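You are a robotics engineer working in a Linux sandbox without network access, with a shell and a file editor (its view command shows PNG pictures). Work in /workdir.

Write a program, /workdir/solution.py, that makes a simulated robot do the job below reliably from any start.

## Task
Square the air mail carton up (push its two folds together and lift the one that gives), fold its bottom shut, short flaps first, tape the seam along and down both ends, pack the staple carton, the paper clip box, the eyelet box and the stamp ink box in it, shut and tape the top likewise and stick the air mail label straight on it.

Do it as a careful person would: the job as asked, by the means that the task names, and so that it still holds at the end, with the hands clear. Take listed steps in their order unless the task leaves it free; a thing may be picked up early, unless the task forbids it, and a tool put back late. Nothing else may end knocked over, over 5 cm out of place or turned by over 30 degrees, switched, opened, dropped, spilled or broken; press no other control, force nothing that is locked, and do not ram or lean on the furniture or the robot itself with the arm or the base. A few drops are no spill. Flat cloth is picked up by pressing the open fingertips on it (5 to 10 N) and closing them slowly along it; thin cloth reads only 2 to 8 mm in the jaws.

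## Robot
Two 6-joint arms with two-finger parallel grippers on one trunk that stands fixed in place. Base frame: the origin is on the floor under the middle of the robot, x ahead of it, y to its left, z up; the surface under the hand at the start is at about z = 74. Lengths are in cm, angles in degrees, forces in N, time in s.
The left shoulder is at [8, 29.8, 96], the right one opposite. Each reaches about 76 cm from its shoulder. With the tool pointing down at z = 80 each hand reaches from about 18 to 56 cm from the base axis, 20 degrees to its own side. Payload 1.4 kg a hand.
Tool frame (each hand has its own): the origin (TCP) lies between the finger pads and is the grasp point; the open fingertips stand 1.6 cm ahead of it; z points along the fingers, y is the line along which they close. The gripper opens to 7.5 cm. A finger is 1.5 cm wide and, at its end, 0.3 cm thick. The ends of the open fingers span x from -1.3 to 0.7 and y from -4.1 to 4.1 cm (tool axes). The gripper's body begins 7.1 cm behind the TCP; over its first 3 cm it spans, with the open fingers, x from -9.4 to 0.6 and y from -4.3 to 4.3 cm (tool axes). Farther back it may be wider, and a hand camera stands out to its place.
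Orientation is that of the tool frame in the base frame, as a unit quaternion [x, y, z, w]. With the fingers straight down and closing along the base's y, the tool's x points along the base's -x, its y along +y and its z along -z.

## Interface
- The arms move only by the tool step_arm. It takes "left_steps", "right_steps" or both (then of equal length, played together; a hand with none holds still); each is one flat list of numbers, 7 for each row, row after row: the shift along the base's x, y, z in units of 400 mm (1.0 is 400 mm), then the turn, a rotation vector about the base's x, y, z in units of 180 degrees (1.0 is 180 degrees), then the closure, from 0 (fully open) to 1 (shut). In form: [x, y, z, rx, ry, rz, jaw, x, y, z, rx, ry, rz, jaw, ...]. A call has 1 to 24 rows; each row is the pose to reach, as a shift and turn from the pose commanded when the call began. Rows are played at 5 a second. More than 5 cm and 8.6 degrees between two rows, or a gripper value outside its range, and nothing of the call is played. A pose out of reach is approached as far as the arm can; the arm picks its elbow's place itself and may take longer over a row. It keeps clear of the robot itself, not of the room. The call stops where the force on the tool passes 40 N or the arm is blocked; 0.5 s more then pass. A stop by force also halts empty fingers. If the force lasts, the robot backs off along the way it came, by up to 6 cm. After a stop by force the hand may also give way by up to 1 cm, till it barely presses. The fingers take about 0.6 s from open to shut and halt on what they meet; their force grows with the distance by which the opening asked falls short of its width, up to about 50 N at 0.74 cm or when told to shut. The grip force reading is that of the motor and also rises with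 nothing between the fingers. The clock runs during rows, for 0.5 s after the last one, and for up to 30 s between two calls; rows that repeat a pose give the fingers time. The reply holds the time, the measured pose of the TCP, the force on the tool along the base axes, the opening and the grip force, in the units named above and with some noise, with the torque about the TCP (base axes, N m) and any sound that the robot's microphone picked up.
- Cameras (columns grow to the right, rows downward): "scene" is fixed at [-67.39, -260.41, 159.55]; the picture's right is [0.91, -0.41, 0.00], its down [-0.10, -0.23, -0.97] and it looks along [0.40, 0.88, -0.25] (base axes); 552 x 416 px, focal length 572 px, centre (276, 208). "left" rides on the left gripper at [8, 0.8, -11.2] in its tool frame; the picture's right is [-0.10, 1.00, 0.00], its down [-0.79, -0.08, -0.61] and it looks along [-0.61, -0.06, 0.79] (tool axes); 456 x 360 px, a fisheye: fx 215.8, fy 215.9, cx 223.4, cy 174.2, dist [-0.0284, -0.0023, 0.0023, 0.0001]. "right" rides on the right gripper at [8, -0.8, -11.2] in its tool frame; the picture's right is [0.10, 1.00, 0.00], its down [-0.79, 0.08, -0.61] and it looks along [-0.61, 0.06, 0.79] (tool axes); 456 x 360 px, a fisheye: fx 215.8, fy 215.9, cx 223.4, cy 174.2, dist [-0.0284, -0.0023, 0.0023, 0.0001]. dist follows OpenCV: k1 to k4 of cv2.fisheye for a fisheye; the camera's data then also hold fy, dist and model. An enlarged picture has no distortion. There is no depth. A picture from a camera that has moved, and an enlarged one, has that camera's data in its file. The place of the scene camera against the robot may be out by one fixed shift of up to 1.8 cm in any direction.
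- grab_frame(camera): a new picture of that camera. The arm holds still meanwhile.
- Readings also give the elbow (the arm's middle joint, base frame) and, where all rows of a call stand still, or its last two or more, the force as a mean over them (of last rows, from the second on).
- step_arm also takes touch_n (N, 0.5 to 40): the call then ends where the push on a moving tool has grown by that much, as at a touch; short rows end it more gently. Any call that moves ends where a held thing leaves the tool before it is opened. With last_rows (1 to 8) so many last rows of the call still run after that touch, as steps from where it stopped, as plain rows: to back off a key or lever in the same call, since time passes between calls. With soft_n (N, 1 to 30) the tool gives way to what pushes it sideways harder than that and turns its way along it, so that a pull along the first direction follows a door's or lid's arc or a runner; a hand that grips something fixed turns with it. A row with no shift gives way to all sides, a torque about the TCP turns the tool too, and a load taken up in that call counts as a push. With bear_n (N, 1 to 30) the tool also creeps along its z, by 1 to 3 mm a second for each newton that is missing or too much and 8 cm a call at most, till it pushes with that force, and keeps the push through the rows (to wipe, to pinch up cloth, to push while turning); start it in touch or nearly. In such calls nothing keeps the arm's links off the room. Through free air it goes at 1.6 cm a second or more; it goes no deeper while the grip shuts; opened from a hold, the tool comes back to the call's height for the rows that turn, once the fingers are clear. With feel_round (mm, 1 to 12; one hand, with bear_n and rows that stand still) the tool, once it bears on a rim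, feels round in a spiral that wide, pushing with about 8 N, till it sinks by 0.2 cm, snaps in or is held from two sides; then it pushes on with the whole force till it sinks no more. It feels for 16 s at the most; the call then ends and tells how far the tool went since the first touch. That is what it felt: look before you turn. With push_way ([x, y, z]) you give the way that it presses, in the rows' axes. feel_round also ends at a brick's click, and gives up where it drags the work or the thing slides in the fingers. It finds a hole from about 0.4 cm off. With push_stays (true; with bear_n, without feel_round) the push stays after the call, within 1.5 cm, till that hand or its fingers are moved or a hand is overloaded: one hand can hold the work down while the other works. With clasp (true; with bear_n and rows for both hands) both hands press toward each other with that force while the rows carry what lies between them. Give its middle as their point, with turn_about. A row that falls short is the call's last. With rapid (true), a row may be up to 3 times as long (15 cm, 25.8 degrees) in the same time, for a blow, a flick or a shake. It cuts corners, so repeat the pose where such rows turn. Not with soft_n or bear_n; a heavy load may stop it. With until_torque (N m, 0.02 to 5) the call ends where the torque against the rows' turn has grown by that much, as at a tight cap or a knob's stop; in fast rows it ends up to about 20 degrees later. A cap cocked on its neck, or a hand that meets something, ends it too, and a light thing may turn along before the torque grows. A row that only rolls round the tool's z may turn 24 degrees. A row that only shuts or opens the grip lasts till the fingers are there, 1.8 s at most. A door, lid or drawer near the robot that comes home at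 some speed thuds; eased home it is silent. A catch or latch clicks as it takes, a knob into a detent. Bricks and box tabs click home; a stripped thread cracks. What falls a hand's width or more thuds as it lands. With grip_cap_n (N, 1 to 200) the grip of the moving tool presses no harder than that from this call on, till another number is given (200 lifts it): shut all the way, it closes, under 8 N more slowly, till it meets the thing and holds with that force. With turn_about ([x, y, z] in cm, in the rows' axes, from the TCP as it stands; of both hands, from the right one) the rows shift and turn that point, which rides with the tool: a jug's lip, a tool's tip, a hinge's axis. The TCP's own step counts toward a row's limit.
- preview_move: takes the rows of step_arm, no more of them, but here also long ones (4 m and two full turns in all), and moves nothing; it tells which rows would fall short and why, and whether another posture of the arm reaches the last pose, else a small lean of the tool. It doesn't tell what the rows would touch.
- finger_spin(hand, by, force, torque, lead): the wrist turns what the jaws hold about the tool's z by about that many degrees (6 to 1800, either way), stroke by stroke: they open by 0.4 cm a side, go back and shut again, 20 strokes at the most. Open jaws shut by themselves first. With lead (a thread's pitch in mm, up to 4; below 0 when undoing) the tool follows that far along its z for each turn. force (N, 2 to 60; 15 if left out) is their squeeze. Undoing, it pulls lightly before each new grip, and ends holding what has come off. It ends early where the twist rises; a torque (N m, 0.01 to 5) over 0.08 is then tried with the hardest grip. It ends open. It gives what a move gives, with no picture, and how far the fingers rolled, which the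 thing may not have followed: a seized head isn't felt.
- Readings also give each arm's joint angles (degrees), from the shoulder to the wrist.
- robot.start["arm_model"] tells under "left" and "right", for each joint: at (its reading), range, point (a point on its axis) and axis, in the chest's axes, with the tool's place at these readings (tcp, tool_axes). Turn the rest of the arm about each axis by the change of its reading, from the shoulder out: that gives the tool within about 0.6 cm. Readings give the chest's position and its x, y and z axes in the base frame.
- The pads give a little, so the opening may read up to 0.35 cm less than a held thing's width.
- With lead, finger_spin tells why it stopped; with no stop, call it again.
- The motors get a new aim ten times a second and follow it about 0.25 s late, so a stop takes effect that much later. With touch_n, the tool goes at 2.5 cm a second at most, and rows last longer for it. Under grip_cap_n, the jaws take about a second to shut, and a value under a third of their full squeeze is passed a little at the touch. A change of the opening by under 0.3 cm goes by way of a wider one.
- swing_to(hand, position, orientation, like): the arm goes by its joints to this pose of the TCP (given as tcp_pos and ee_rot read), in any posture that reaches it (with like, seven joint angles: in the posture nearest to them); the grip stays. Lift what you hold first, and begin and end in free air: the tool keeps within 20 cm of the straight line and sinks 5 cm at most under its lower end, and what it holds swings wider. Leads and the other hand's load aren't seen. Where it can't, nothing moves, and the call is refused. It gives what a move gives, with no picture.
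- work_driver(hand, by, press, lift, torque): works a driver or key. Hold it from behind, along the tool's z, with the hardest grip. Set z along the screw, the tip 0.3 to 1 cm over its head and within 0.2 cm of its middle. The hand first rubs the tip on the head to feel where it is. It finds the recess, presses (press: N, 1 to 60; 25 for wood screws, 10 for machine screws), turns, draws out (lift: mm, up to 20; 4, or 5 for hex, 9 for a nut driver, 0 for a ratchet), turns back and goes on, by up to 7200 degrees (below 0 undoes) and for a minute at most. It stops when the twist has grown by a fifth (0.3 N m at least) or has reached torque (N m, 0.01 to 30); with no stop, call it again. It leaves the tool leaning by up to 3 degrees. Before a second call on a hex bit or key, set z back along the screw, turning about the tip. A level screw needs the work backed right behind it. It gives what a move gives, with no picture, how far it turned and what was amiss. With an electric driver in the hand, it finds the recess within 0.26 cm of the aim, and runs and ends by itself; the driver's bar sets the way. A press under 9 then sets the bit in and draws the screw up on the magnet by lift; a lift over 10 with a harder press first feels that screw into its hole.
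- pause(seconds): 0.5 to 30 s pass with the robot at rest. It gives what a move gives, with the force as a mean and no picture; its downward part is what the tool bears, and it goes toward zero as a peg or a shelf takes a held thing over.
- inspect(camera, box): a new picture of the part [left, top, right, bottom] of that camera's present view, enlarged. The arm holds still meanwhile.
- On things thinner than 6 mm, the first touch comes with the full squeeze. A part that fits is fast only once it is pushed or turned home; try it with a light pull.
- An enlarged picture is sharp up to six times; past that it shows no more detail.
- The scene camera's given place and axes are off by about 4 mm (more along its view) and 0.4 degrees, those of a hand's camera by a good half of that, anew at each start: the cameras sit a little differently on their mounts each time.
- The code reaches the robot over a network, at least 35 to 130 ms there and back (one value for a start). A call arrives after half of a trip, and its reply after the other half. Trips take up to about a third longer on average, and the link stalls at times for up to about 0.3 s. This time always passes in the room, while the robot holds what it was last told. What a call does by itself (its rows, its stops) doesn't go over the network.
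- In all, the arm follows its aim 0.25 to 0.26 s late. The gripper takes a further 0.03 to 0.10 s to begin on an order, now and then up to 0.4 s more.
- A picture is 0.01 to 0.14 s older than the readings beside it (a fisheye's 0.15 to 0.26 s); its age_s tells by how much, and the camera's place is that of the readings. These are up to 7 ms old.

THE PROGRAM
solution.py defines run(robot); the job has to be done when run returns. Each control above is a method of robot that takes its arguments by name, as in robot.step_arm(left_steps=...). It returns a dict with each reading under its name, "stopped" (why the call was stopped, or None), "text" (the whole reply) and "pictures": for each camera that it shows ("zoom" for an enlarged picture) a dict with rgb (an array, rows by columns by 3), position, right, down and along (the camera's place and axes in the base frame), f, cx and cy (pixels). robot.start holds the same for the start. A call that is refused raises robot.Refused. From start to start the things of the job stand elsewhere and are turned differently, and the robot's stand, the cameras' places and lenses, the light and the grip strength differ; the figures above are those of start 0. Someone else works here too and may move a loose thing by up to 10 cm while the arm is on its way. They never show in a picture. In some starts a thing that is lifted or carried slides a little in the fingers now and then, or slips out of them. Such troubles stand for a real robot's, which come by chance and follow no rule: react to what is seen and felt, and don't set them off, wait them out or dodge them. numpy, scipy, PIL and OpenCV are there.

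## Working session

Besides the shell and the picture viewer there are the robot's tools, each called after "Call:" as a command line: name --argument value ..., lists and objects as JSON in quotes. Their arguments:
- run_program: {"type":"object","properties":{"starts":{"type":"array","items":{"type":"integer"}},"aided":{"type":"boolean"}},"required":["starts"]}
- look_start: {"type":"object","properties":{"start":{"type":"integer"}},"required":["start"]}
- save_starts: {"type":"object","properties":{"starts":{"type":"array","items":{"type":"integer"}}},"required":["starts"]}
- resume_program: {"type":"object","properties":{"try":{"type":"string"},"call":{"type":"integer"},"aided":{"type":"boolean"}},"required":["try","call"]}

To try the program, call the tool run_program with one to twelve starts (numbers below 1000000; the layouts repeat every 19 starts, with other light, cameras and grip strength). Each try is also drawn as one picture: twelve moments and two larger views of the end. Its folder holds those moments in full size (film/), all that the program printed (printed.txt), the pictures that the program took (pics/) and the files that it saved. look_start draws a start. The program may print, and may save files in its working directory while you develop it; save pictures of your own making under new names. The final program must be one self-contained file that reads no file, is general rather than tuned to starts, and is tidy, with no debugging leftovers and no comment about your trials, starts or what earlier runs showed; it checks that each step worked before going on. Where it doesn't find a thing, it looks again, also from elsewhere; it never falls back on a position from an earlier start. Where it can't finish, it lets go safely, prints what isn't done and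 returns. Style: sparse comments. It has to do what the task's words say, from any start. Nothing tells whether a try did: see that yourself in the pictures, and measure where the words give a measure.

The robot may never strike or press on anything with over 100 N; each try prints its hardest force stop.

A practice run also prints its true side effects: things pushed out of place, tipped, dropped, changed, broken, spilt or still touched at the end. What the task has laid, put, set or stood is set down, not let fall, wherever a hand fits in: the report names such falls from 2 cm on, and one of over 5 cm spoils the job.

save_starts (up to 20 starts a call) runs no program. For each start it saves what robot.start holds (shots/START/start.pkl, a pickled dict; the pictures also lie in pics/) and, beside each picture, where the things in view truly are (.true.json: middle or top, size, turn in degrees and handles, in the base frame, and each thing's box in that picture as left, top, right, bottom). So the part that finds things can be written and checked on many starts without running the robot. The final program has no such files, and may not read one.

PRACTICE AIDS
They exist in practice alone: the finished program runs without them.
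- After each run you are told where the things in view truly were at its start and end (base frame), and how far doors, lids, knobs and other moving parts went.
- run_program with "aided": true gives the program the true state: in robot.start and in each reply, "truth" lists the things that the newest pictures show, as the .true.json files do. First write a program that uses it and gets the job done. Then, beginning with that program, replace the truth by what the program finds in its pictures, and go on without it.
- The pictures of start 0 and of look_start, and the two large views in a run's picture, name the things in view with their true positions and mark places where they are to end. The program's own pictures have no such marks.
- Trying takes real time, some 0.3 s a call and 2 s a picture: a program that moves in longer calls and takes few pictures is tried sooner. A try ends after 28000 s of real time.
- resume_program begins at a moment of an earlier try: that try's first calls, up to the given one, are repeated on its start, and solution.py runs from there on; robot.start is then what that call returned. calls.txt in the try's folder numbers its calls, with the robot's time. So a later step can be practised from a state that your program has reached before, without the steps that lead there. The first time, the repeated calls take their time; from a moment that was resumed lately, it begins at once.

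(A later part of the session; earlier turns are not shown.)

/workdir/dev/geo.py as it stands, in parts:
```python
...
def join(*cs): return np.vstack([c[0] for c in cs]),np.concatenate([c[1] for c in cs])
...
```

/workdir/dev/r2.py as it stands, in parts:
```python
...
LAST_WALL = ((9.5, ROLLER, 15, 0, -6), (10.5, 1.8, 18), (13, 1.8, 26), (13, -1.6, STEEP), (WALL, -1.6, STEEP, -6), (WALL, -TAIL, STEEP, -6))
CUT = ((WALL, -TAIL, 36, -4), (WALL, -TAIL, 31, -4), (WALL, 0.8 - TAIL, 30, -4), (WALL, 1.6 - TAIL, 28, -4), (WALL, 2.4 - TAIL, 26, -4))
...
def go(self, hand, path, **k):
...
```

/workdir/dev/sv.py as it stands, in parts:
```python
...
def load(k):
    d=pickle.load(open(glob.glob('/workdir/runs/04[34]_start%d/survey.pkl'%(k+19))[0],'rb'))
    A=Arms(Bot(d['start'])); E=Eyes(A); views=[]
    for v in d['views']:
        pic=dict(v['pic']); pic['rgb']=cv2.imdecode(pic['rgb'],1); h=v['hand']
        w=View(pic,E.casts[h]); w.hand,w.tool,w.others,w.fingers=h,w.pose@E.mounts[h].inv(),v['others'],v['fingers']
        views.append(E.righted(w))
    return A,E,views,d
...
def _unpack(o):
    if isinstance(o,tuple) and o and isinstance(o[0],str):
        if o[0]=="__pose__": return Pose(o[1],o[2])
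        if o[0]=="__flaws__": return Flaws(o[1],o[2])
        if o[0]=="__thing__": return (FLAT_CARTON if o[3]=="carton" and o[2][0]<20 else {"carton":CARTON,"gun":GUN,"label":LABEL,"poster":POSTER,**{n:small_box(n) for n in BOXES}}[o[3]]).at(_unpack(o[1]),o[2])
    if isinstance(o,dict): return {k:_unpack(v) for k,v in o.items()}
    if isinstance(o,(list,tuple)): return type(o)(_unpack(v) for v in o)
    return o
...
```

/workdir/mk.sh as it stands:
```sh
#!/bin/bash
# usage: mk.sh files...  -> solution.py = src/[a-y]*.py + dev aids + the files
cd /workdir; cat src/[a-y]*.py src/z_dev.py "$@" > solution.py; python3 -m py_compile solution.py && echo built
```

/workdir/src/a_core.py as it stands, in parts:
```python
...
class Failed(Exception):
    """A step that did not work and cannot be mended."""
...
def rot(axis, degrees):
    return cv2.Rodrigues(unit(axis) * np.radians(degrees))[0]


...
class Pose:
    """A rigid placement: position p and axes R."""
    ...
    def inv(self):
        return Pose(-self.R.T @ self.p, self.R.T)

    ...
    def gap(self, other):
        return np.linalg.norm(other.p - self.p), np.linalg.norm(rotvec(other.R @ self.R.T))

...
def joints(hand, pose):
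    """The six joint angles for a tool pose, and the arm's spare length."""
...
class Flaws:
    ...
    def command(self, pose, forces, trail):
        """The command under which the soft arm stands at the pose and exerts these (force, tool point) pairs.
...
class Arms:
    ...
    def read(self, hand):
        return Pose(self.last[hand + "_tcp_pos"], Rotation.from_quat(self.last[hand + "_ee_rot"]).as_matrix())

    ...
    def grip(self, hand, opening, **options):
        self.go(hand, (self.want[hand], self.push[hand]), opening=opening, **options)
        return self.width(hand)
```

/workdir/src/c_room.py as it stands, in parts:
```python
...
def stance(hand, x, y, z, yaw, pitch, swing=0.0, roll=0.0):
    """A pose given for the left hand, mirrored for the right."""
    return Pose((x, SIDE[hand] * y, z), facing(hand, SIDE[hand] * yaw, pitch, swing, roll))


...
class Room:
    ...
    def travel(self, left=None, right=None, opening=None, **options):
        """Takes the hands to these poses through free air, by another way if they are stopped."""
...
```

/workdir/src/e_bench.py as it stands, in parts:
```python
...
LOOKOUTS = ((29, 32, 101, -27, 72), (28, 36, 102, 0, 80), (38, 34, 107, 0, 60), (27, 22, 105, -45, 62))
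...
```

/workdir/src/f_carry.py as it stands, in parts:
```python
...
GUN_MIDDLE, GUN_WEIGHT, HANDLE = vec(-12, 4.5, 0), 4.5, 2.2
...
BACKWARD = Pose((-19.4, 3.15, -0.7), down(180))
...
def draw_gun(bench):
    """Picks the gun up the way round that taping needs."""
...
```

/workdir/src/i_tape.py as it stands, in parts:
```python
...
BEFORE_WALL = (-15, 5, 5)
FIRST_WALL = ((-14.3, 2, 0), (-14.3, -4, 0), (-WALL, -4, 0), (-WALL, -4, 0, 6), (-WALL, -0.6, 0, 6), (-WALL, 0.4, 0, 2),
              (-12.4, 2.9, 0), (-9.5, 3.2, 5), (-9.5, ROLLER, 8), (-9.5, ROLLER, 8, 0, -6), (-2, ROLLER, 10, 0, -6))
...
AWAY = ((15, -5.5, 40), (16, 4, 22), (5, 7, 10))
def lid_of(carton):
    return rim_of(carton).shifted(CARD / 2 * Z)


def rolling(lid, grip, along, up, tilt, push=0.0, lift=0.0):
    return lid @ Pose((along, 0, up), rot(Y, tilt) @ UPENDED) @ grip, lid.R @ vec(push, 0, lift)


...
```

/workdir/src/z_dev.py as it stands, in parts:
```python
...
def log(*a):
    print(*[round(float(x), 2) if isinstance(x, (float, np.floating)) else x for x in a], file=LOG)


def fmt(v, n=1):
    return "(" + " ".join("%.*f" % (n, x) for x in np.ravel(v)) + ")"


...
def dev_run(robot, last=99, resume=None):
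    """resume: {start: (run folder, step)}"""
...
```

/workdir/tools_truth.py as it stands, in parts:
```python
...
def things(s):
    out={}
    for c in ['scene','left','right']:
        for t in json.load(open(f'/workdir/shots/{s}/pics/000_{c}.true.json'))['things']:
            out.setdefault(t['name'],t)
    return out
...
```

```bash
cd /workdir && ls runs | tail -20; du -sh runs; df -h . | tail -1
```

```text
046_start38
046_start39
046_start42
046_start44
046_start47
046_start54
047_start3
047_start4
048_start59
048_start60
048_start62
048_start64
048_start65
048_start67
048_start68
048_start69
048_start70
048_start71
048_start72
048_start74
2.2G	runs
/dev/vda        252G  3.9G   78G   5% /
```

```bash
cd /workdir && tail -22 runs/048_start60/log.txt | cut -c1-260; echo; sed -n 170,182p runs/048_start60/calls.txt | cut -c1-300; echo; grep -h "STOP" runs/04[5-8]*/log.txt | cut -c1-170 | sed 's/\[[0-9]*\]//' | sort | uniq -c | sort -rn | head
```

```text
[155] herd:18 | l (41.0 13.0 88.7) e(-0.3 -0.1 -0.1) F(-1 9 0) w7.5 | r (41.7 -9.1 89.1) e(0.3 0.0 0.2) F(-1 -9 1) w0.0  bb=52 fb=51 lb=92 lw=88 rb=89
[156] herd:19 | l (33.9 9.2 89.2) e(0.6 -0.2 0.4) F(-4 5 -2) w7.5 | r (50.5 -5.3 89.2) e(-0.0 -0.2 0.3) F(2 -4 -0) w0.0  bb=52 fb=51 lb=92 lw=87 rb=89
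[157] herd:22 | l (33.8 9.1 89.3) e(0.5 -0.3 0.5) F(-5 6 -1) w7.5 | r (50.5 -5.3 89.2) e(0.0 -0.2 0.3) F(3 -6 -0) w0.0  bb=52 fb=51 lb=92 lw=87 rb=89
[158] herd:22 | l (33.7 9.1 89.3) e(0.5 -0.3 0.5) F(-6 5 -1) w7.5 | r (50.5 -5.3 89.2) e(0.0 -0.2 0.3) F(2 -5 -1) w0.0  bb=52 fb=51 lb=92 lw=87 rb=89
[159] herd:24 | l (30.5 11.8 92.7) e(0.0 0.1 -0.0) F(0 -0 -1) w7.5 | r (53.3 -7.5 92.8) e(0.1 -0.1 -0.1) F(2 0 -0) w0.0  bb=52 fb=50 lb=92 lw=87 rb=89
[161] SEE carton (41.7 1.6 86.1) hd 143  0.89/160 shape(87 49 93 52 93 -0 -1 7 -1) ERR(-0.1 0.2 0.0)(-0.0 0.1 -0.4)(-0 -2 2 -1 4 -2 -1 6 -1)
[163] ~take_gun:5 | r (33.8 -47.6 84.3) e(-0.2 0.3 -0.3) F(1 -0 0) w5.5  bb=52 fb=50 lb=92 lw=87 rb=89
[164] SEE gun (49.5 -35.5 76.9) hd 48 UNSURE 0.51/72 0.51/72 0.06/10 0.51/72 ERR(-0.5 -0.1 0.0)(-0.0 0.0 -1.3)
[166] ~spy_seek:3 | l (29.6 31.6 99.5) e(-0.0 -0.1 -0.0) F(-0 -1 -1) w0.0 | r (29.6 -31.6 99.6) e(-0.0 0.1 0.1) F(1 -0 -0) w0.0  bb=52 fb=50 lb=92 lw=87 rb=89
[168] SEE gun (49.6 -35.4 76.9) hd 48 seek2 0.63/112 ERR(-0.5 0.0 0.0)(-0.0 0.0 -1.1)
[170] ~take_gun:5 | r (34.0 -47.8 84.6) e(-0.1 0.0 -0.0) F(-1 0 1) w5.5  bb=52 fb=50 lb=92 lw=87
[171] take_up:4 | r (34.1 -48.0 77.2) e(0.0 -0.2 0.1) F(-1 0 2) w5.5  bb=52 fb=50 lb=92 lw=87
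[172] take_up:4 | r (34.0 -47.8 74.5) e(-0.1 -0.0 -0.1) F(0 0 1) w5.5  bb=52 fb=50 lb=92 lw=87
[173] take_up:5 | r (34.0 -47.9 74.5) e(-0.1 -0.0 -0.1) F(-0 0 1) w2.2  bb=52 fb=50 lb=92 lw=87
[175] take_up:9 | r (34.2 -47.7 85.5) e(0.1 0.1 -0.1) F(-0 1 -5) w2.2  bb=52 fb=50 lb=92 lw=87
   [178] STOP stopped in row 16 (right hand): the arm was blocked; the commanded pose is now the measured one
[178] ~lay_tape:2 | l (29.7 31.6 99.7) e(0.0 0.0 0.0) F(-0 -0 -0) w0.0 | r (56.3 -6.7 112.9) e(0.0 0.0 0.0) F(2 0 -3) w2.2  bb=52 fb=50 lb=92 lw=87 rb=89
   [179] STOP stopped in row 13 (right hand): the arm was blocked; the commanded pose is now the measured one
[179] ~lay_tape:2 | l (29.6 31.7 99.7) e(0.0 0.0 0.0) F(1 0 1) w0.0 | r (57.0 -6.2 115.4) e(0.0 0.0 0.0) F(3 0 -3) w2.2  bb=52 fb=50 lb=92 lw=87 rb=89
   [180] STOP stopped in row 14 (right hand): the arm was blocked; the commanded pose is now the measured one
[180] ~lay_tape:2 | l (29.5 31.6 99.3) e(0.0 0.0 0.0) F(-1 0 -2) w0.0 | r (56.9 -6.3 115.6) e(0.0 0.0 0.0) F(3 1 -3) w2.2  bb=52 fb=50 lb=92 lw=87 rb=89
FAILED Failed('the hands are held up on their way')

170 293.6 s step_arm
171 294.8 s step_arm
172 296.3 s step_arm
173 297.3 s step_arm
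174 298.3 s pause
175 300.3 s step_arm
176 304.5 s step_arm
177 308.5 s step_arm
178 312.7 s step_arm
179 316.6 s step_arm
180 320.6 s step_arm

      3     STOP stopped in row 5 (left hand): the force on the tool passed its limit at 40 N (the readings are from after the stop); the commanded pose is now the mea
      2     STOP stopped in row 7 (right hand): the force on the tool passed its limit at 40 N (the readings are from after the stop); the commanded pose is now the me
      2     STOP stopped in row 5 (right hand): the force on the tool passed its limit at 40 N (the readings are from after the stop); the commanded pose is now the me
      2     STOP stopped in row 13 (right hand): the force on the tool passed its limit at 41 N (the readings are from after the stop); the commanded pose is now the m
      2     STOP stopped in row 1 (right hand): the force on the tool passed its limit at 40 N (the readings are from after the stop); the commanded pose is now the me
      1     STOP stopped in row 6 (right hand): the force on the tool passed its limit at 40 N (the readings are from after the stop); the commanded pose is now the me
      1     STOP stopped in row 4 (right hand): the force on the tool passed its limit at 51 N (the readings are from after the stop); the commanded pose is now the me
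      1     STOP stopped in row 4 (right hand): the force on the tool passed its limit at 47 N (the readings are from after the stop); the commanded pose is now the me
      1     STOP stopped in row 4 (left hand): the held thing left the tool; the commanded pose is now the measured one
      1     STOP stopped in row 18 (right hand): the force on the tool passed its limit at 42 N (the readings are from after the stop); the commanded pose is now the m
```

```bash
cd /workdir && grep -H "lay_tape:2" runs/048*/log.txt | cut -c6-200 | awk '{$1=$1};1' | sed 's/log.txt//; s/| l .*| r/ r/' | cut -c1-120
```

```text
048_start59/:[164] ~lay_tape:2  r (56.5 -6.4 115.4) e(-0.1 0.3 -0.8) F(-0 -1 -5) w2.2 bb=52 fb=50 lb=91 lw=87 rb=94
048_start59/:[246] ~lay_tape:2  r (56.5 -6.6 115.9) e(-0.0 0.1 -0.3) F(1 0 -5) w2.2 bb=53 fb=53 lb=91 lw=87 rb=94
048_start59/:[451] ~lay_tape:2  r (56.0 -7.5 109.7) e(-0.0 0.2 0.3) F(-0 0 -3) w2.2 bt=53 ft=52 lt=89 lw=87 rb=90 rt=91
048_start60/:[178] ~lay_tape:2  r (56.3 -6.7 112.9) e(0.0 0.0 0.0) F(2 0 -3) w2.2 bb=52 fb=50 lb=92 lw=87 rb=89
048_start60/:[179] ~lay_tape:2  r (57.0 -6.2 115.4) e(0.0 0.0 0.0) F(3 0 -3) w2.2 bb=52 fb=50 lb=92 lw=87 rb=89
048_start60/:[180] ~lay_tape:2  r (56.9 -6.3 115.6) e(0.0 0.0 0.0) F(3 1 -3) w2.2 bb=52 fb=50 lb=92 lw=87 rb=89
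048_start62/:[156] ~lay_tape:2  r (56.7 -6.9 116.0) e(0.0 0.0 -0.2) F(3 0 -3) w2.2 bb=52 fb=50 lb=92 lw=87 rb=93
048_start64/:[158] ~lay_tape:2  r (56.7 -6.5 115.7) e(0.1 0.2 -0.5) F(3 1 -4) w2.2 bb=52 fb=49 lb=90 lw=87 rb=90
048_start64/:[353] ~lay_tape:2  r (55.6 -8.4 109.5) e(0.0 0.1 0.2) F(0 -0 -3) w2.2 bt=53 ft=53 lt=89 lw=88 rt=92
048_start65/:[140] ~lay_tape:2  r (56.3 -6.8 116.1) e(0.0 0.1 -0.0) F(2 1 -3) w2.2 bb=53 fb=50 lb=91 lw=87 rb=92
048_start65/:[336] ~lay_tape:2  r (56.3 -7.3 109.3) e(0.1 0.1 -0.0) F(0 0 -3) w2.2 bt=52 ft=52 lt=89 lw=87 rt=90
048_start67/:[166] ~lay_tape:2  r (57.9 -6.5 115.7) e(0.2 0.2 -0.4) F(3 1 -3) w2.2 bb=52 fb=50 lb=92 lw=87 rb=91
048_start67/:[358] ~lay_tape:2  r (57.3 -7.6 109.7) e(0.1 0.1 0.4) F(1 0 -3) w2.2 bt=52 ft=52 lt=89 lw=87 rb=90 rt=90
048_start68/:[162] ~lay_tape:2  r (56.5 -6.7 116.1) e(0.1 0.1 -0.1) F(2 0 -3) w2.2 bb=53 fb=50 lb=92 lw=87 rb=93
048_start68/:[359] ~lay_tape:2  r (56.0 -7.6 109.8) e(-0.1 -0.0 0.4) F(1 -0 -3) w2.2 bt=53 ft=51 lt=92 lw=87 rt=92
048_start69/:[162] ~lay_tape:2  r (56.9 -6.6 115.9) e(0.2 0.1 -0.3) F(3 1 -3) w2.2 bb=51 bt=5 fb=49 lb=90 lw=88 rb=91
048_start70/:[148] ~lay_tape:2  r (56.5 -6.9 115.9) e(0.0 0.1 -0.3) F(3 1 -3) w2.2 bb=52 fb=50 lb=92 lw=87 rb=91
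048_start70/:[341] ~lay_tape:2  r (56.0 -7.7 109.5) e(-0.1 0.0 0.1) F(0 -0 -3) w2.2 bt=52 ft=52 lt=88 lw=88 rt=91
048_start71/:[158] ~lay_tape:2  r (56.8 -6.6 116.0) e(0.2 0.1 -0.2) F(3 1 -3) w2.2 bb=52 fb=50 lb=92 lw=87 rb=91
048_start71/:[370] ~lay_tape:2  r (56.5 -7.2 109.7) e(0.5 0.2 0.3) F(0 0 -3) w2.2 bt=53 ft=51 lt=89 lw=87 rb=90 rt=91
048_start72/:[163] ~lay_tape:2  r (56.7 -6.7 115.8) e(0.1 0.2 -0.4) F(3 1 -4) w2.2 bb=53 fb=51 lb=92 lw=87 rb=92
048_start72/:[360] ~lay_tape:2  r (56.1 -7.7 109.6) e(-0.2 0.0 0.2) F(-0 -0 -3) w2.2 bt=51 ft=52 lt=89 lw=87 rt=91
048_start74/:[178] ~lay_tape:2  r (56.6 -6.4 116.1) e(0.1 0.3 -0.1) F(3 0 -4) w2.2 bb=52 fb=50 lb=91 lw=87 rb=92
048_start74/:[441] ~lay_tape:2  r (56.4 -6.0 109.5) e(-0.2 0.9 0.1) F(0 -0 -3) w2.2 bt=53 ft=50 lt=88 lw=88 rb=90 rt=91
048_start74/:[511] ~lay_tape:2  r (56.3 -6.3 109.6) e(-0.1 0.9 0.2) F(-0 -1 -3) w2.2 bt=90 ft=90 lt=90 lw=88 rb=90 rt=91
```

```bash
cd /workdir && grep CHECKPOINT runs/048_start60/log.txt; cat > /tmp/t1.py <<'E'
exec(open('/workdir/dev/sv.py').read())
for run in ('048_start60','048_start59','048_start64','048_start74'):
    parts,n,truth,sc,t=_unpack(pickle.load(open('/workdir/runs/%s/cp_5.pkl'%run,'rb')))
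    fl=parts[1]['flaws']['right']
    print(run,fl.values[:6])
    for z in (91.4,84.7):
        lid=Pose((41.7,1.6,z),rot(Z,143)); grip=BACKWARD
        out=[]
        for key in (BEFORE_WALL,)+FIRST_WALL+LAST_WALL+CUT[:2]+AWAY:
            pose,f=rolling(lid,grip,*key)
            tr=joints('right',pose)[0]
            c=fl.command(pose,[(f,grip.inv().p),(GUN_WEIGHT*Z,grip.inv()@GUN_MIDDLE)],tr.copy())
            r=fl.command(pose,[(0*f,grip.inv().p)],tr.copy())
            out.append('%.1f/%.0f'%c.gap(r))
            if key==BEFORE_WALL: print('   q',joints('right',r)[0],joints('right',c)[0], joints('right',c)[1])
        print('  ',z,' '.join(out))
E
python3 /tmp/t1.py
```

```text
CHECKPOINT 1 call 26 t=33 cpu=5
CHECKPOINT 2 call 84 t=124 cpu=8
CHECKPOINT 3 call 121 t=180 cpu=10
CHECKPOINT 4 call 131 t=200 cpu=10
CHECKPOINT 5 call 150 t=254 cpu=12
048_start60 [-0.04 -0.53  0.43  3.9  -0.54 -0.65]
   q [ 14.29   9.33  97.27 -20.95 129.47  -4.11] [ 14.29   7.69  95.34 -26.38 129.54  -5.11] 12.530060625475087
   91.4 5.0/10 4.5/9 4.3/9 4.4/9 4.4/11 4.5/10 3.8/6 4.8/9 5.5/10 5.5/10 1.3/2 1.5/3 2.1/3 4.8/8 4.4/7 3.6/6 4.5/12 4.3/12 3.7/9 3.9/9 3.6/6 4.5/8 5.3/9
   q [ 14.27  11.85 109.77 -35.97 129.5   -4.11] [ 14.27  10.21 108.28 -41.4  129.57  -5.11] 16.578324686593042
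   84.7 4.6/9 4.3/9 4.2/8 4.2/9 4.2/11 4.3/11 3.6/6 4.4/9 4.9/10 5.0/10 1.2/2 1.4/2 2.0/3 4.8/8 4.2/7 3.4/5 4.2/12 4.1/12 3.5/9 3.8/9 3.4/6 4.2/7 5.5/10
048_start59 [-0.04  0.35 -0.14  1.    0.29  1.15]
   q [ 14.36  11.81  95.4  -18.88 128.25  -6.41] [ 14.36   9.65  93.28 -24.31 128.29  -6.98] 11.931401107245605
   91.4 5.7/10 5.5/10 5.4/10 5.4/10 4.9/11 5.1/11 4.8/7 5.5/10 5.7/10 5.8/10 2.1/3 2.3/4 2.2/4 5.6/9 5.2/8 4.2/7 4.9/11 4.7/11 4.4/9 4.6/9 4.1/7 5.2/8 6.0/10
   q [ 14.37  14.44 107.67 -33.77 128.23  -6.41] [ 14.37  12.32 105.53 -39.19 128.27  -6.98] 15.679893807286
   84.7 5.6/10 5.4/10 5.3/10 5.3/10 4.6/11 4.7/11 4.5/7 5.4/10 5.6/10 5.7/10 2.1/3 2.3/4 2.2/4 5.4/9 4.9/8 3.8/6 4.6/11 4.5/12 4.1/9 4.3/9 3.7/6 4.9/8 5.8/10
048_start64 [ 0.11 -0.38  0.16 -3.77  0.58  4.31]
   q [ 14.56  17.04  89.48 -12.62 127.59  -9.49] [ 14.56  15.3   87.99 -18.88 127.62 -10.06] 10.451625254799104
   91.4 5.1/10 5.0/9 4.9/9 4.9/9 4.8/11 4.9/11 4.1/6 5.0/9 5.2/10 5.3/10 1.3/2 1.5/3 1.6/3 5.3/9 4.9/9 3.9/6 4.8/11 4.6/11 4.2/9 4.4/9 3.9/7 4.9/9 5.5/10
   q [ 14.59  19.51 101.71 -27.33 127.57  -9.49] [ 14.59  17.78 100.26 -33.58 127.59 -10.06] 14.01231759843489
   84.7 5.1/10 4.9/9 4.7/9 4.8/9 4.6/11 4.7/11 3.8/6 4.9/9 5.2/10 5.2/10 1.3/2 1.5/3 1.6/3 5.2/9 4.8/9 3.7/6 4.6/11 4.4/12 4.0/9 4.2/9 3.7/6 4.8/9 5.5/10
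048_start74 [ 0.03  0.18  0.2  -0.82 -0.68 -3.17]
   q [ 12.96  13.88  93.49 -17.11 131.01  -1.07] [ 12.96  11.45  92.01 -22.87 131.05  -1.63] 11.56768297541511
   91.4 5.4/10 5.2/10 5.2/10 5.1/10 4.8/10 5.0/10 4.6/7 5.2/10 5.4/10 5.5/10 1.5/2 1.8/3 2.0/4 5.9/10 5.3/9 4.0/7 4.8/12 4.6/12 4.5/10 4.8/10 4.0/7 5.2/9 6.1/10
   q [ 13.03  16.61 105.58 -31.89 130.96  -1.07] [ 13.03  14.2  104.14 -37.69 131.    -1.63] 15.23311356158699
   84.7 5.3/10 5.2/10 5.1/10 5.1/10 4.5/10 4.6/10 4.3/7 5.1/10 5.3/10 5.3/10 1.4/2 1.7/3 1.9/3 5.8/10 5.1/9 3.8/7 4.5/12 4.4/12 4.2/9 4.5/10 3.8/7 5.1/9 6.0/10
```

```bash
cd /workdir && ls runs/048_start60 | grep -v "^[vw]_" ; ls runs/048_start60/film; cat runs/048_start60/printed.txt | head; grep -n "" runs/048_start60/log.txt | sed -n 1,22p | cut -c1-200
```

```text
calls.txt
cp_1.pkl
cp_2.pkl
cp_3.pkl
cp_4.pkl
cp_5.pkl
film
film.png
log.txt
pics
printed.txt
solution.py
00_0s.png
01_21s.png
02_47s.png
03_73s.png
04_90s.png
05_109s.png
06_129s.png
07_152s.png
08_185s.png
09_234s.png
10_279s.png
11_321s.png
1:==== 0 find the things
2:[1] ~survey:7 | l (28.3 36.1 100.2) e(-0.1 0.1 -0.2) F(1 -0 1) w0.0 | r (28.3 -36.0 100.3) e(-0.1 -0.0 -0.2) F(0 0 2) w0.0  
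3:[4] ~survey:7 | l (38.7 34.0 105.7) e(-0.2 0.0 -0.0) F(-1 -0 -1) w0.0 | r (38.8 -33.6 105.6) e(-0.2 0.4 -0.1) F(-1 -0 -1) w0.0  
4:[7] ~survey:7 | l (31.4 19.5 102.7) e(-0.1 0.1 0.1) F(1 -0 -0) w0.0 | r (31.5 -19.2 102.5) e(-0.0 0.1 -0.1) F(2 -0 1) w0.0  
5:[10] ~survey:7 | l (37.6 31.9 89.2) e(-0.2 0.1 -0.1) F(0 0 0) w0.0 | r (37.9 -32.0 89.2) e(0.1 -0.2 -0.1) F(-0 0 0) w0.0  
6:[14] ~survey:7 | l (41.2 15.8 87.3) e(0.2 -0.2 -0.1) F(-3 1 -0) w0.0 | r (41.0 -16.1 87.6) e(-0.1 -0.1 0.2) F(-2 -2 -0) w0.0  
7:[17] ~survey:7 | l (41.3 13.7 88.9) e(-0.0 -0.1 -0.2) F(2 -2 0) w0.0 | r (41.3 -14.0 88.9) e(-0.1 -0.1 -0.2) F(2 0 -0) w0.0  
8:[21] ~survey:7 | l (35.4 17.8 85.6) e(-0.1 -0.0 0.1) F(-0 -1 1) w0.0 | r (35.7 -17.8 85.5) e(0.2 -0.0 0.1) F(-2 -0 -1) w0.0  
9:[24] ~survey:7 | l (35.1 14.1 97.3) e(-0.0 0.0 -0.1) F(1 -1 -1) w0.0 | r (34.9 -14.4 97.3) e(-0.2 -0.4 -0.1) F(2 1 -0) w0.0  
10:near 25.0 ends 65.0 -75.0 spot [42.  2. 74.]
11:[26] SEE carton (54.2 2.4 81.4) hd 41  shape(2 0 0 0 0 0 0 0 0) ERR(-0.1 -0.1 -0.0)(-0.0 -0.0 -0.3)(0 0 0 0 0 0 0 0 0)
12:[26] SEE gun (59.4 -39.4 76.9) hd 9  ERR(-0.5 -0.0 -0.0)(0.0 -0.0 -0.7)
13:[26] SEE label (57.9 -50.3 81.5) hd 0  ERR(-0.6 -0.3 -0.0)(0.0 -0.0 0.3)
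14:[26] SEE poster (73.7 -3.2 74.0) hd -0 
15:[26] SEE staple carton (55.9 44.9 74.0) hd 109  ERR(0.0 0.3 -0.0)(0.0 0.0 -0.2)
16:[26] SEE stamp ink box (63.5 28.4 74.0) hd -0  ERR(0.1 0.2 -0.0)(0.0 0.0 -0.1)
17:[26] SEE paper clip box (34.9 41.7 74.0) hd -30  ERR(0.1 0.5 -0.0)(0.0 0.0 1.4)
18:[26] SEE eyelet box (31.5 27.4 74.0) hd 93  ERR(-0.1 0.5 -0.0)(0.0 -0.0 -0.7)
19:CHECKPOINT 1 call 26 t=33 cpu=5
20:==== 1 make room
21:[27] ~make_room:6 | l (30.5 36.0 99.5) e(-0.0 -0.0 -0.0) F(-0 -1 -2) w0.0 | r (30.4 -36.0 99.4) e(-0.1 0.0 -0.1) F(0 -0 -0) w0.0  
22:[28] ~take_gun:5 | r (36.4 -39.9 84.3) e(-0.3 0.0 -0.3) F(-0 1 1) w5.5  
```

```bash
cd /workdir && cat > /tmp/t1.py <<'E'
exec(open('/workdir/dev/sv.py').read())
for f in sorted(glob.glob('/workdir/runs/04[68]_start*/cp_5.pkl')):
    parts,n,truth,sc,t=_unpack(pickle.load(open(f,'rb'))) if '048' in f else (None,)*5
    if parts is None: continue
    fl=parts[1]['flaws']['right']
    lid=Pose((41.7,1.6,91.4),rot(Z,143)); grip=BACKWARD
    out=[]
    for key in (BEFORE_WALL,)+FIRST_WALL[:1]+FIRST_WALL[7:9]+LAST_WALL[1:2]+LAST_WALL[-1:]+AWAY[-1:]:
        pose,F=rolling(lid,grip,*key)
        tr=joints('right',pose)[0]
        c=fl.command(pose,[(F,grip.inv().p),(GUN_WEIGHT*Z,grip.inv()@GUN_MIDDLE)],tr.copy())
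        out.append('%.1f/%.1f'%c.gap(pose))
    print(f[14:25],fl.values[:6],' '.join(out))
E
python3 /tmp/t1.py
```

```text
048_start59 [-0.04  0.35 -0.14  1.    0.29  1.15] 6.2/12.7 6.0/12.3 6.4/12.7 6.5/12.9 6.7/11.5 5.4/11.6 6.9/12.4
048_start60 [-0.04 -0.53  0.43  3.9  -0.54 -0.65] 7.2/13.4 6.7/12.6 7.7/14.0 7.8/14.2 8.2/14.3 5.1/10.2 8.6/14.7
048_start62 [ 0.14 -0.17  0.16 -1.4   0.28  0.54] 4.4/8.7 4.2/8.2 4.6/8.7 4.7/8.9 5.0/8.0 5.3/11.7 5.1/8.7
048_start64 [ 0.11 -0.38  0.16 -3.77  0.58  4.31] 4.1/9.6 4.0/9.2 4.3/9.5 4.4/9.6 4.7/7.3 5.7/15.9 4.6/8.5
048_start65 [-0.   -0.62  0.26  2.5  -0.83 -0.25] 6.9/13.0 6.6/12.4 7.1/13.2 7.2/13.4 7.5/13.0 5.2/10.4 7.8/13.6
048_start67 [ 0.32  0.2  -0.01  1.5  -0.03 -1.78] 6.5/11.1 6.2/10.5 6.7/11.5 6.8/11.8 7.0/12.8 5.2/10.4 7.3/12.8
048_start68 [-0.35 -0.36 -0.07 -3.54  0.07  0.2 ] 3.7/6.4 3.6/5.9 3.8/6.4 3.9/6.7 4.1/5.9 5.4/12.0 4.1/6.5
048_start69 [-0.2  -0.68  0.27 -0.95  1.34 -0.16] 5.0/9.2 4.9/8.8 5.0/9.2 5.1/9.4 5.1/8.6 4.8/12.0 5.3/9.2
048_start70 [-0.44  0.25 -0.17 -1.04  2.54 -0.02] 4.6/8.8 4.5/8.3 4.7/8.8 4.9/9.0 5.1/8.8 5.3/12.5 5.2/9.2
048_start71 [-0.33 -0.25  0.39  1.1   1.05  1.72] 6.4/13.2 6.2/12.8 6.6/13.2 6.7/13.3 7.0/11.6 5.3/12.2 7.2/12.7
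048_start72 [ 0.01  0.38 -0.52  0.75  0.81 -2.69] 6.0/9.4 5.8/8.9 6.1/9.8 6.2/10.1 6.4/11.9 5.3/10.3 6.6/11.6
048_start74 [ 0.03  0.18  0.2  -0.82 -0.68 -3.17] 4.9/7.7 4.8/7.3 5.1/8.2 5.2/8.5 5.9/11.2 5.0/8.7 6.0/10.7
```

```bash
cd /workdir && cat > dev/r3.py <<'E'
def lag(A, tag, why):
    h = "right"
    log("   LAG", tag, "told-read %.1f/%.1f told-true %.1f/%.1f" % (*A.told[h].gap(A.read(h)), *A.told[h].gap(A.pose(h))), fmt(joints(h, A.told[h])[0] - joints(h, A.read(h))[0]), fmt(A.last["right_joint angles"]), why and why[:40])
def lay_tape(b):
    A = b.arms
    grip, lid = draw_gun(b), lid_of(b.things["carton"])
    def at(*key): return rolling(lid, grip, *key)[0]
    lag(A, "lifted", None)
    try:
        b.room.travel(left=stance("left", *LOOKOUTS[0]), right=at(-18, 8, 5), speed=15, spin=30)
    except Failed as e: log("travel failed", e)
    lag(A, "arrived", None)
    for key in ((-18, 8, 5), (-15, 6, 5), (-18, 3, 5), (-18, 12, 5), (-18, 8, 15), (-18, 8, 0), (-22, 8, 0)):
        lag(A, "%s nohold" % (key,), A.go("right", at(*key), speed=8))
        for n in (1, 2, 3, 8):
            why = A.go("right", at(*key), hold=n - 1); lag(A, "still %d" % n, why)
            if why: break
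    lag(A, "back", A.go("right", at(-18, 8, 5), speed=8))
    for sp in (6, 3, 1.5):
        lag(A, "down %s" % sp, A.go("right", at(-18, 3, 5), speed=sp)); lag(A, "up %s" % sp, A.go("right", at(-18, 8, 5), speed=sp))
    raise Failed("end")
def run(robot): dev_run(robot, resume={60: ("048_start60", 5)})
E
./mk.sh dev/r3.py
```

```text
built
```

Call:
resume_program --try "048_start60" --call 150 --aided true

```text
start 60: the program ran to its end; ended at 366 s after 63 calls; force stops 0; side effects: ac gun is still touched; picture: runs/049_start60/film.png
truly, at the start (base frame, cm): staple carton middle [55.9, 44.6, 75.5], turned -71.0 degrees; air mail carton inside top [51.3, 5.8, 81.3], turned -138.0 degrees; paper clip box middle [34.8, 41.2, 75.2], turned -31.0 degrees; eyelet box middle [31.6, 26.9, 75.4], turned 94.0 degrees; stamp ink box middle [63.4, 28.2, 75.7], turned -180.0 degrees; air mail label middle [58.5, -50.0, 81.5], turned -90.0 degrees; air mail carton right bottom flap middle [35.7, -3.0, 74.4], turned to -0.0 degrees (shut 90.0, open 0.0); air mail carton back bottom flap middle [38.1, -0.4, 75.1], turned to 0.0 degrees (shut 90.0, open 0.0); air mail carton right wall middle [41.2, -9.2, 74.4], turned to 2.0 degrees (shut 90.0, open 0.0); air mail carton back wall middle [43.8, -6.9, 75.1], turned to 178.0 degrees (shut 90.0, open 0.0); air mail carton front bottom flap middle [48.5, 8.9, 74.2], turned to 0.0 degrees (shut 90.0, open 0.0); air mail carton left bottom flap middle [51.4, 10.9, 74.8], turned to 0.0 degrees (shut 90.0, open 0.0); air mail carton right top flap middle [46.7, -15.3, 74.4], turned to -0.0 degrees (shut 90.0, open 0.0); air mail carton back top flap middle [49.6, -13.3, 75.1], turned to 0.0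 degrees (shut 90.0, open 0.0); air mail carton left wall middle [56.9, 4.8, 74.8], turned to 2.0 degrees (shut 90.0, open 0.0); air mail carton front top flap middle [60.0, -4.0, 74.2], turned to 0.0 degrees (shut 90.0, open 0.0)
truly, at the end (base frame, cm): air mail carton middle [37.5, -4.1, 86.1], turned -37.0 degrees; staple carton middle [31.5, 30.5, 75.5], turned -178.0 degrees; paper clip box middle [34.8, 41.2, 75.2], turned -31.0 degrees; eyelet box middle [45.8, 34.7, 75.4], turned 7.0 degrees; stamp ink box middle [43.4, 48.7, 75.7], turned -153.0 degrees; air mail label middle [58.5, -50.0, 81.5], turned -90.0 degrees; blue tape gun middle [60.9, -10.6, 116.7], turned -3.0 degrees; air mail carton left wall middle [33.6, 7.8, 86.1], turned to 87.3 degrees (shut 90.0, open 0.0); air mail carton left bottom flap middle [36.3, 5.6, 90.7], turned to 91.8 degrees (shut 90.0, open 0.0); air mail carton back bottom flap middle [45.0, 4.7, 93.4], turned to 52.5 degrees (shut 90.0, open 0.0); air mail carton right bottom flap middle [47.9, -2.8, 90.9], turned to 89.3 degrees (shut 90.0, open 0.0); air mail carton left top flap middle [33.6, 7.8, 77.9], turned to 0.0 degrees (shut 90.0, open 0.0); air mail carton back wall middle [46.7, 6.9, 86.1], turned to 92.7 degrees (shut 90.0, open 0.0); air mail carton front bottom flap middle [39.2, -1.9, 93.5], turned to 50.5 degrees (shut 90.0, open 0.0); air mail carton right wall middle [50.6, -5.0, 86.1], turned to 87.3 degrees (shut 90.0, open 0.0); air mail carton back top flap middle [46.6, 6.9, 77.5], turned to 1.1 degrees (shut 90.0, open 0.0)
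truly, parts that move: air mail carton right bottom flap turns from 90 (shut) to 0 (open) degrees: -0 at the start, -0 to 147.9 on the way, 89.3 at the end; air mail carton back bottom flap turns from 90 (shut) to 0 (open) degrees: 0 at the start, 0 to 90.1 on the way, 52.5 at the end; air mail carton right wall turns from 90 (shut) to 0 (open) degrees: 2 at the start, 2 to 135 on the way, 87.3 at the end; air mail carton back wall turns from 90 (shut) to 0 (open) degrees: 178 at the start, 45 to 178 on the way, 92.7 at the end; air mail carton front bottom flap turns from 90 (shut) to 0 (open) degrees: 0 at the start, 0 to 87.3 on the way, 50.5 at the end; air mail carton left bottom flap turns from 90 (shut) to 0 (open) degrees: 0 at the start, 0 to 152.2 on the way, 91.8 at the end; air mail carton right top flap turns from 90 (shut) to 0 (open) degrees: -0 at the start, -0 to -0 on the way, -0 at the end; air mail carton back top flap turns from 90 (shut) to 0 (open) degrees: 0 at the start, 0 to 8.1 on the way, 1.1 at the end
```

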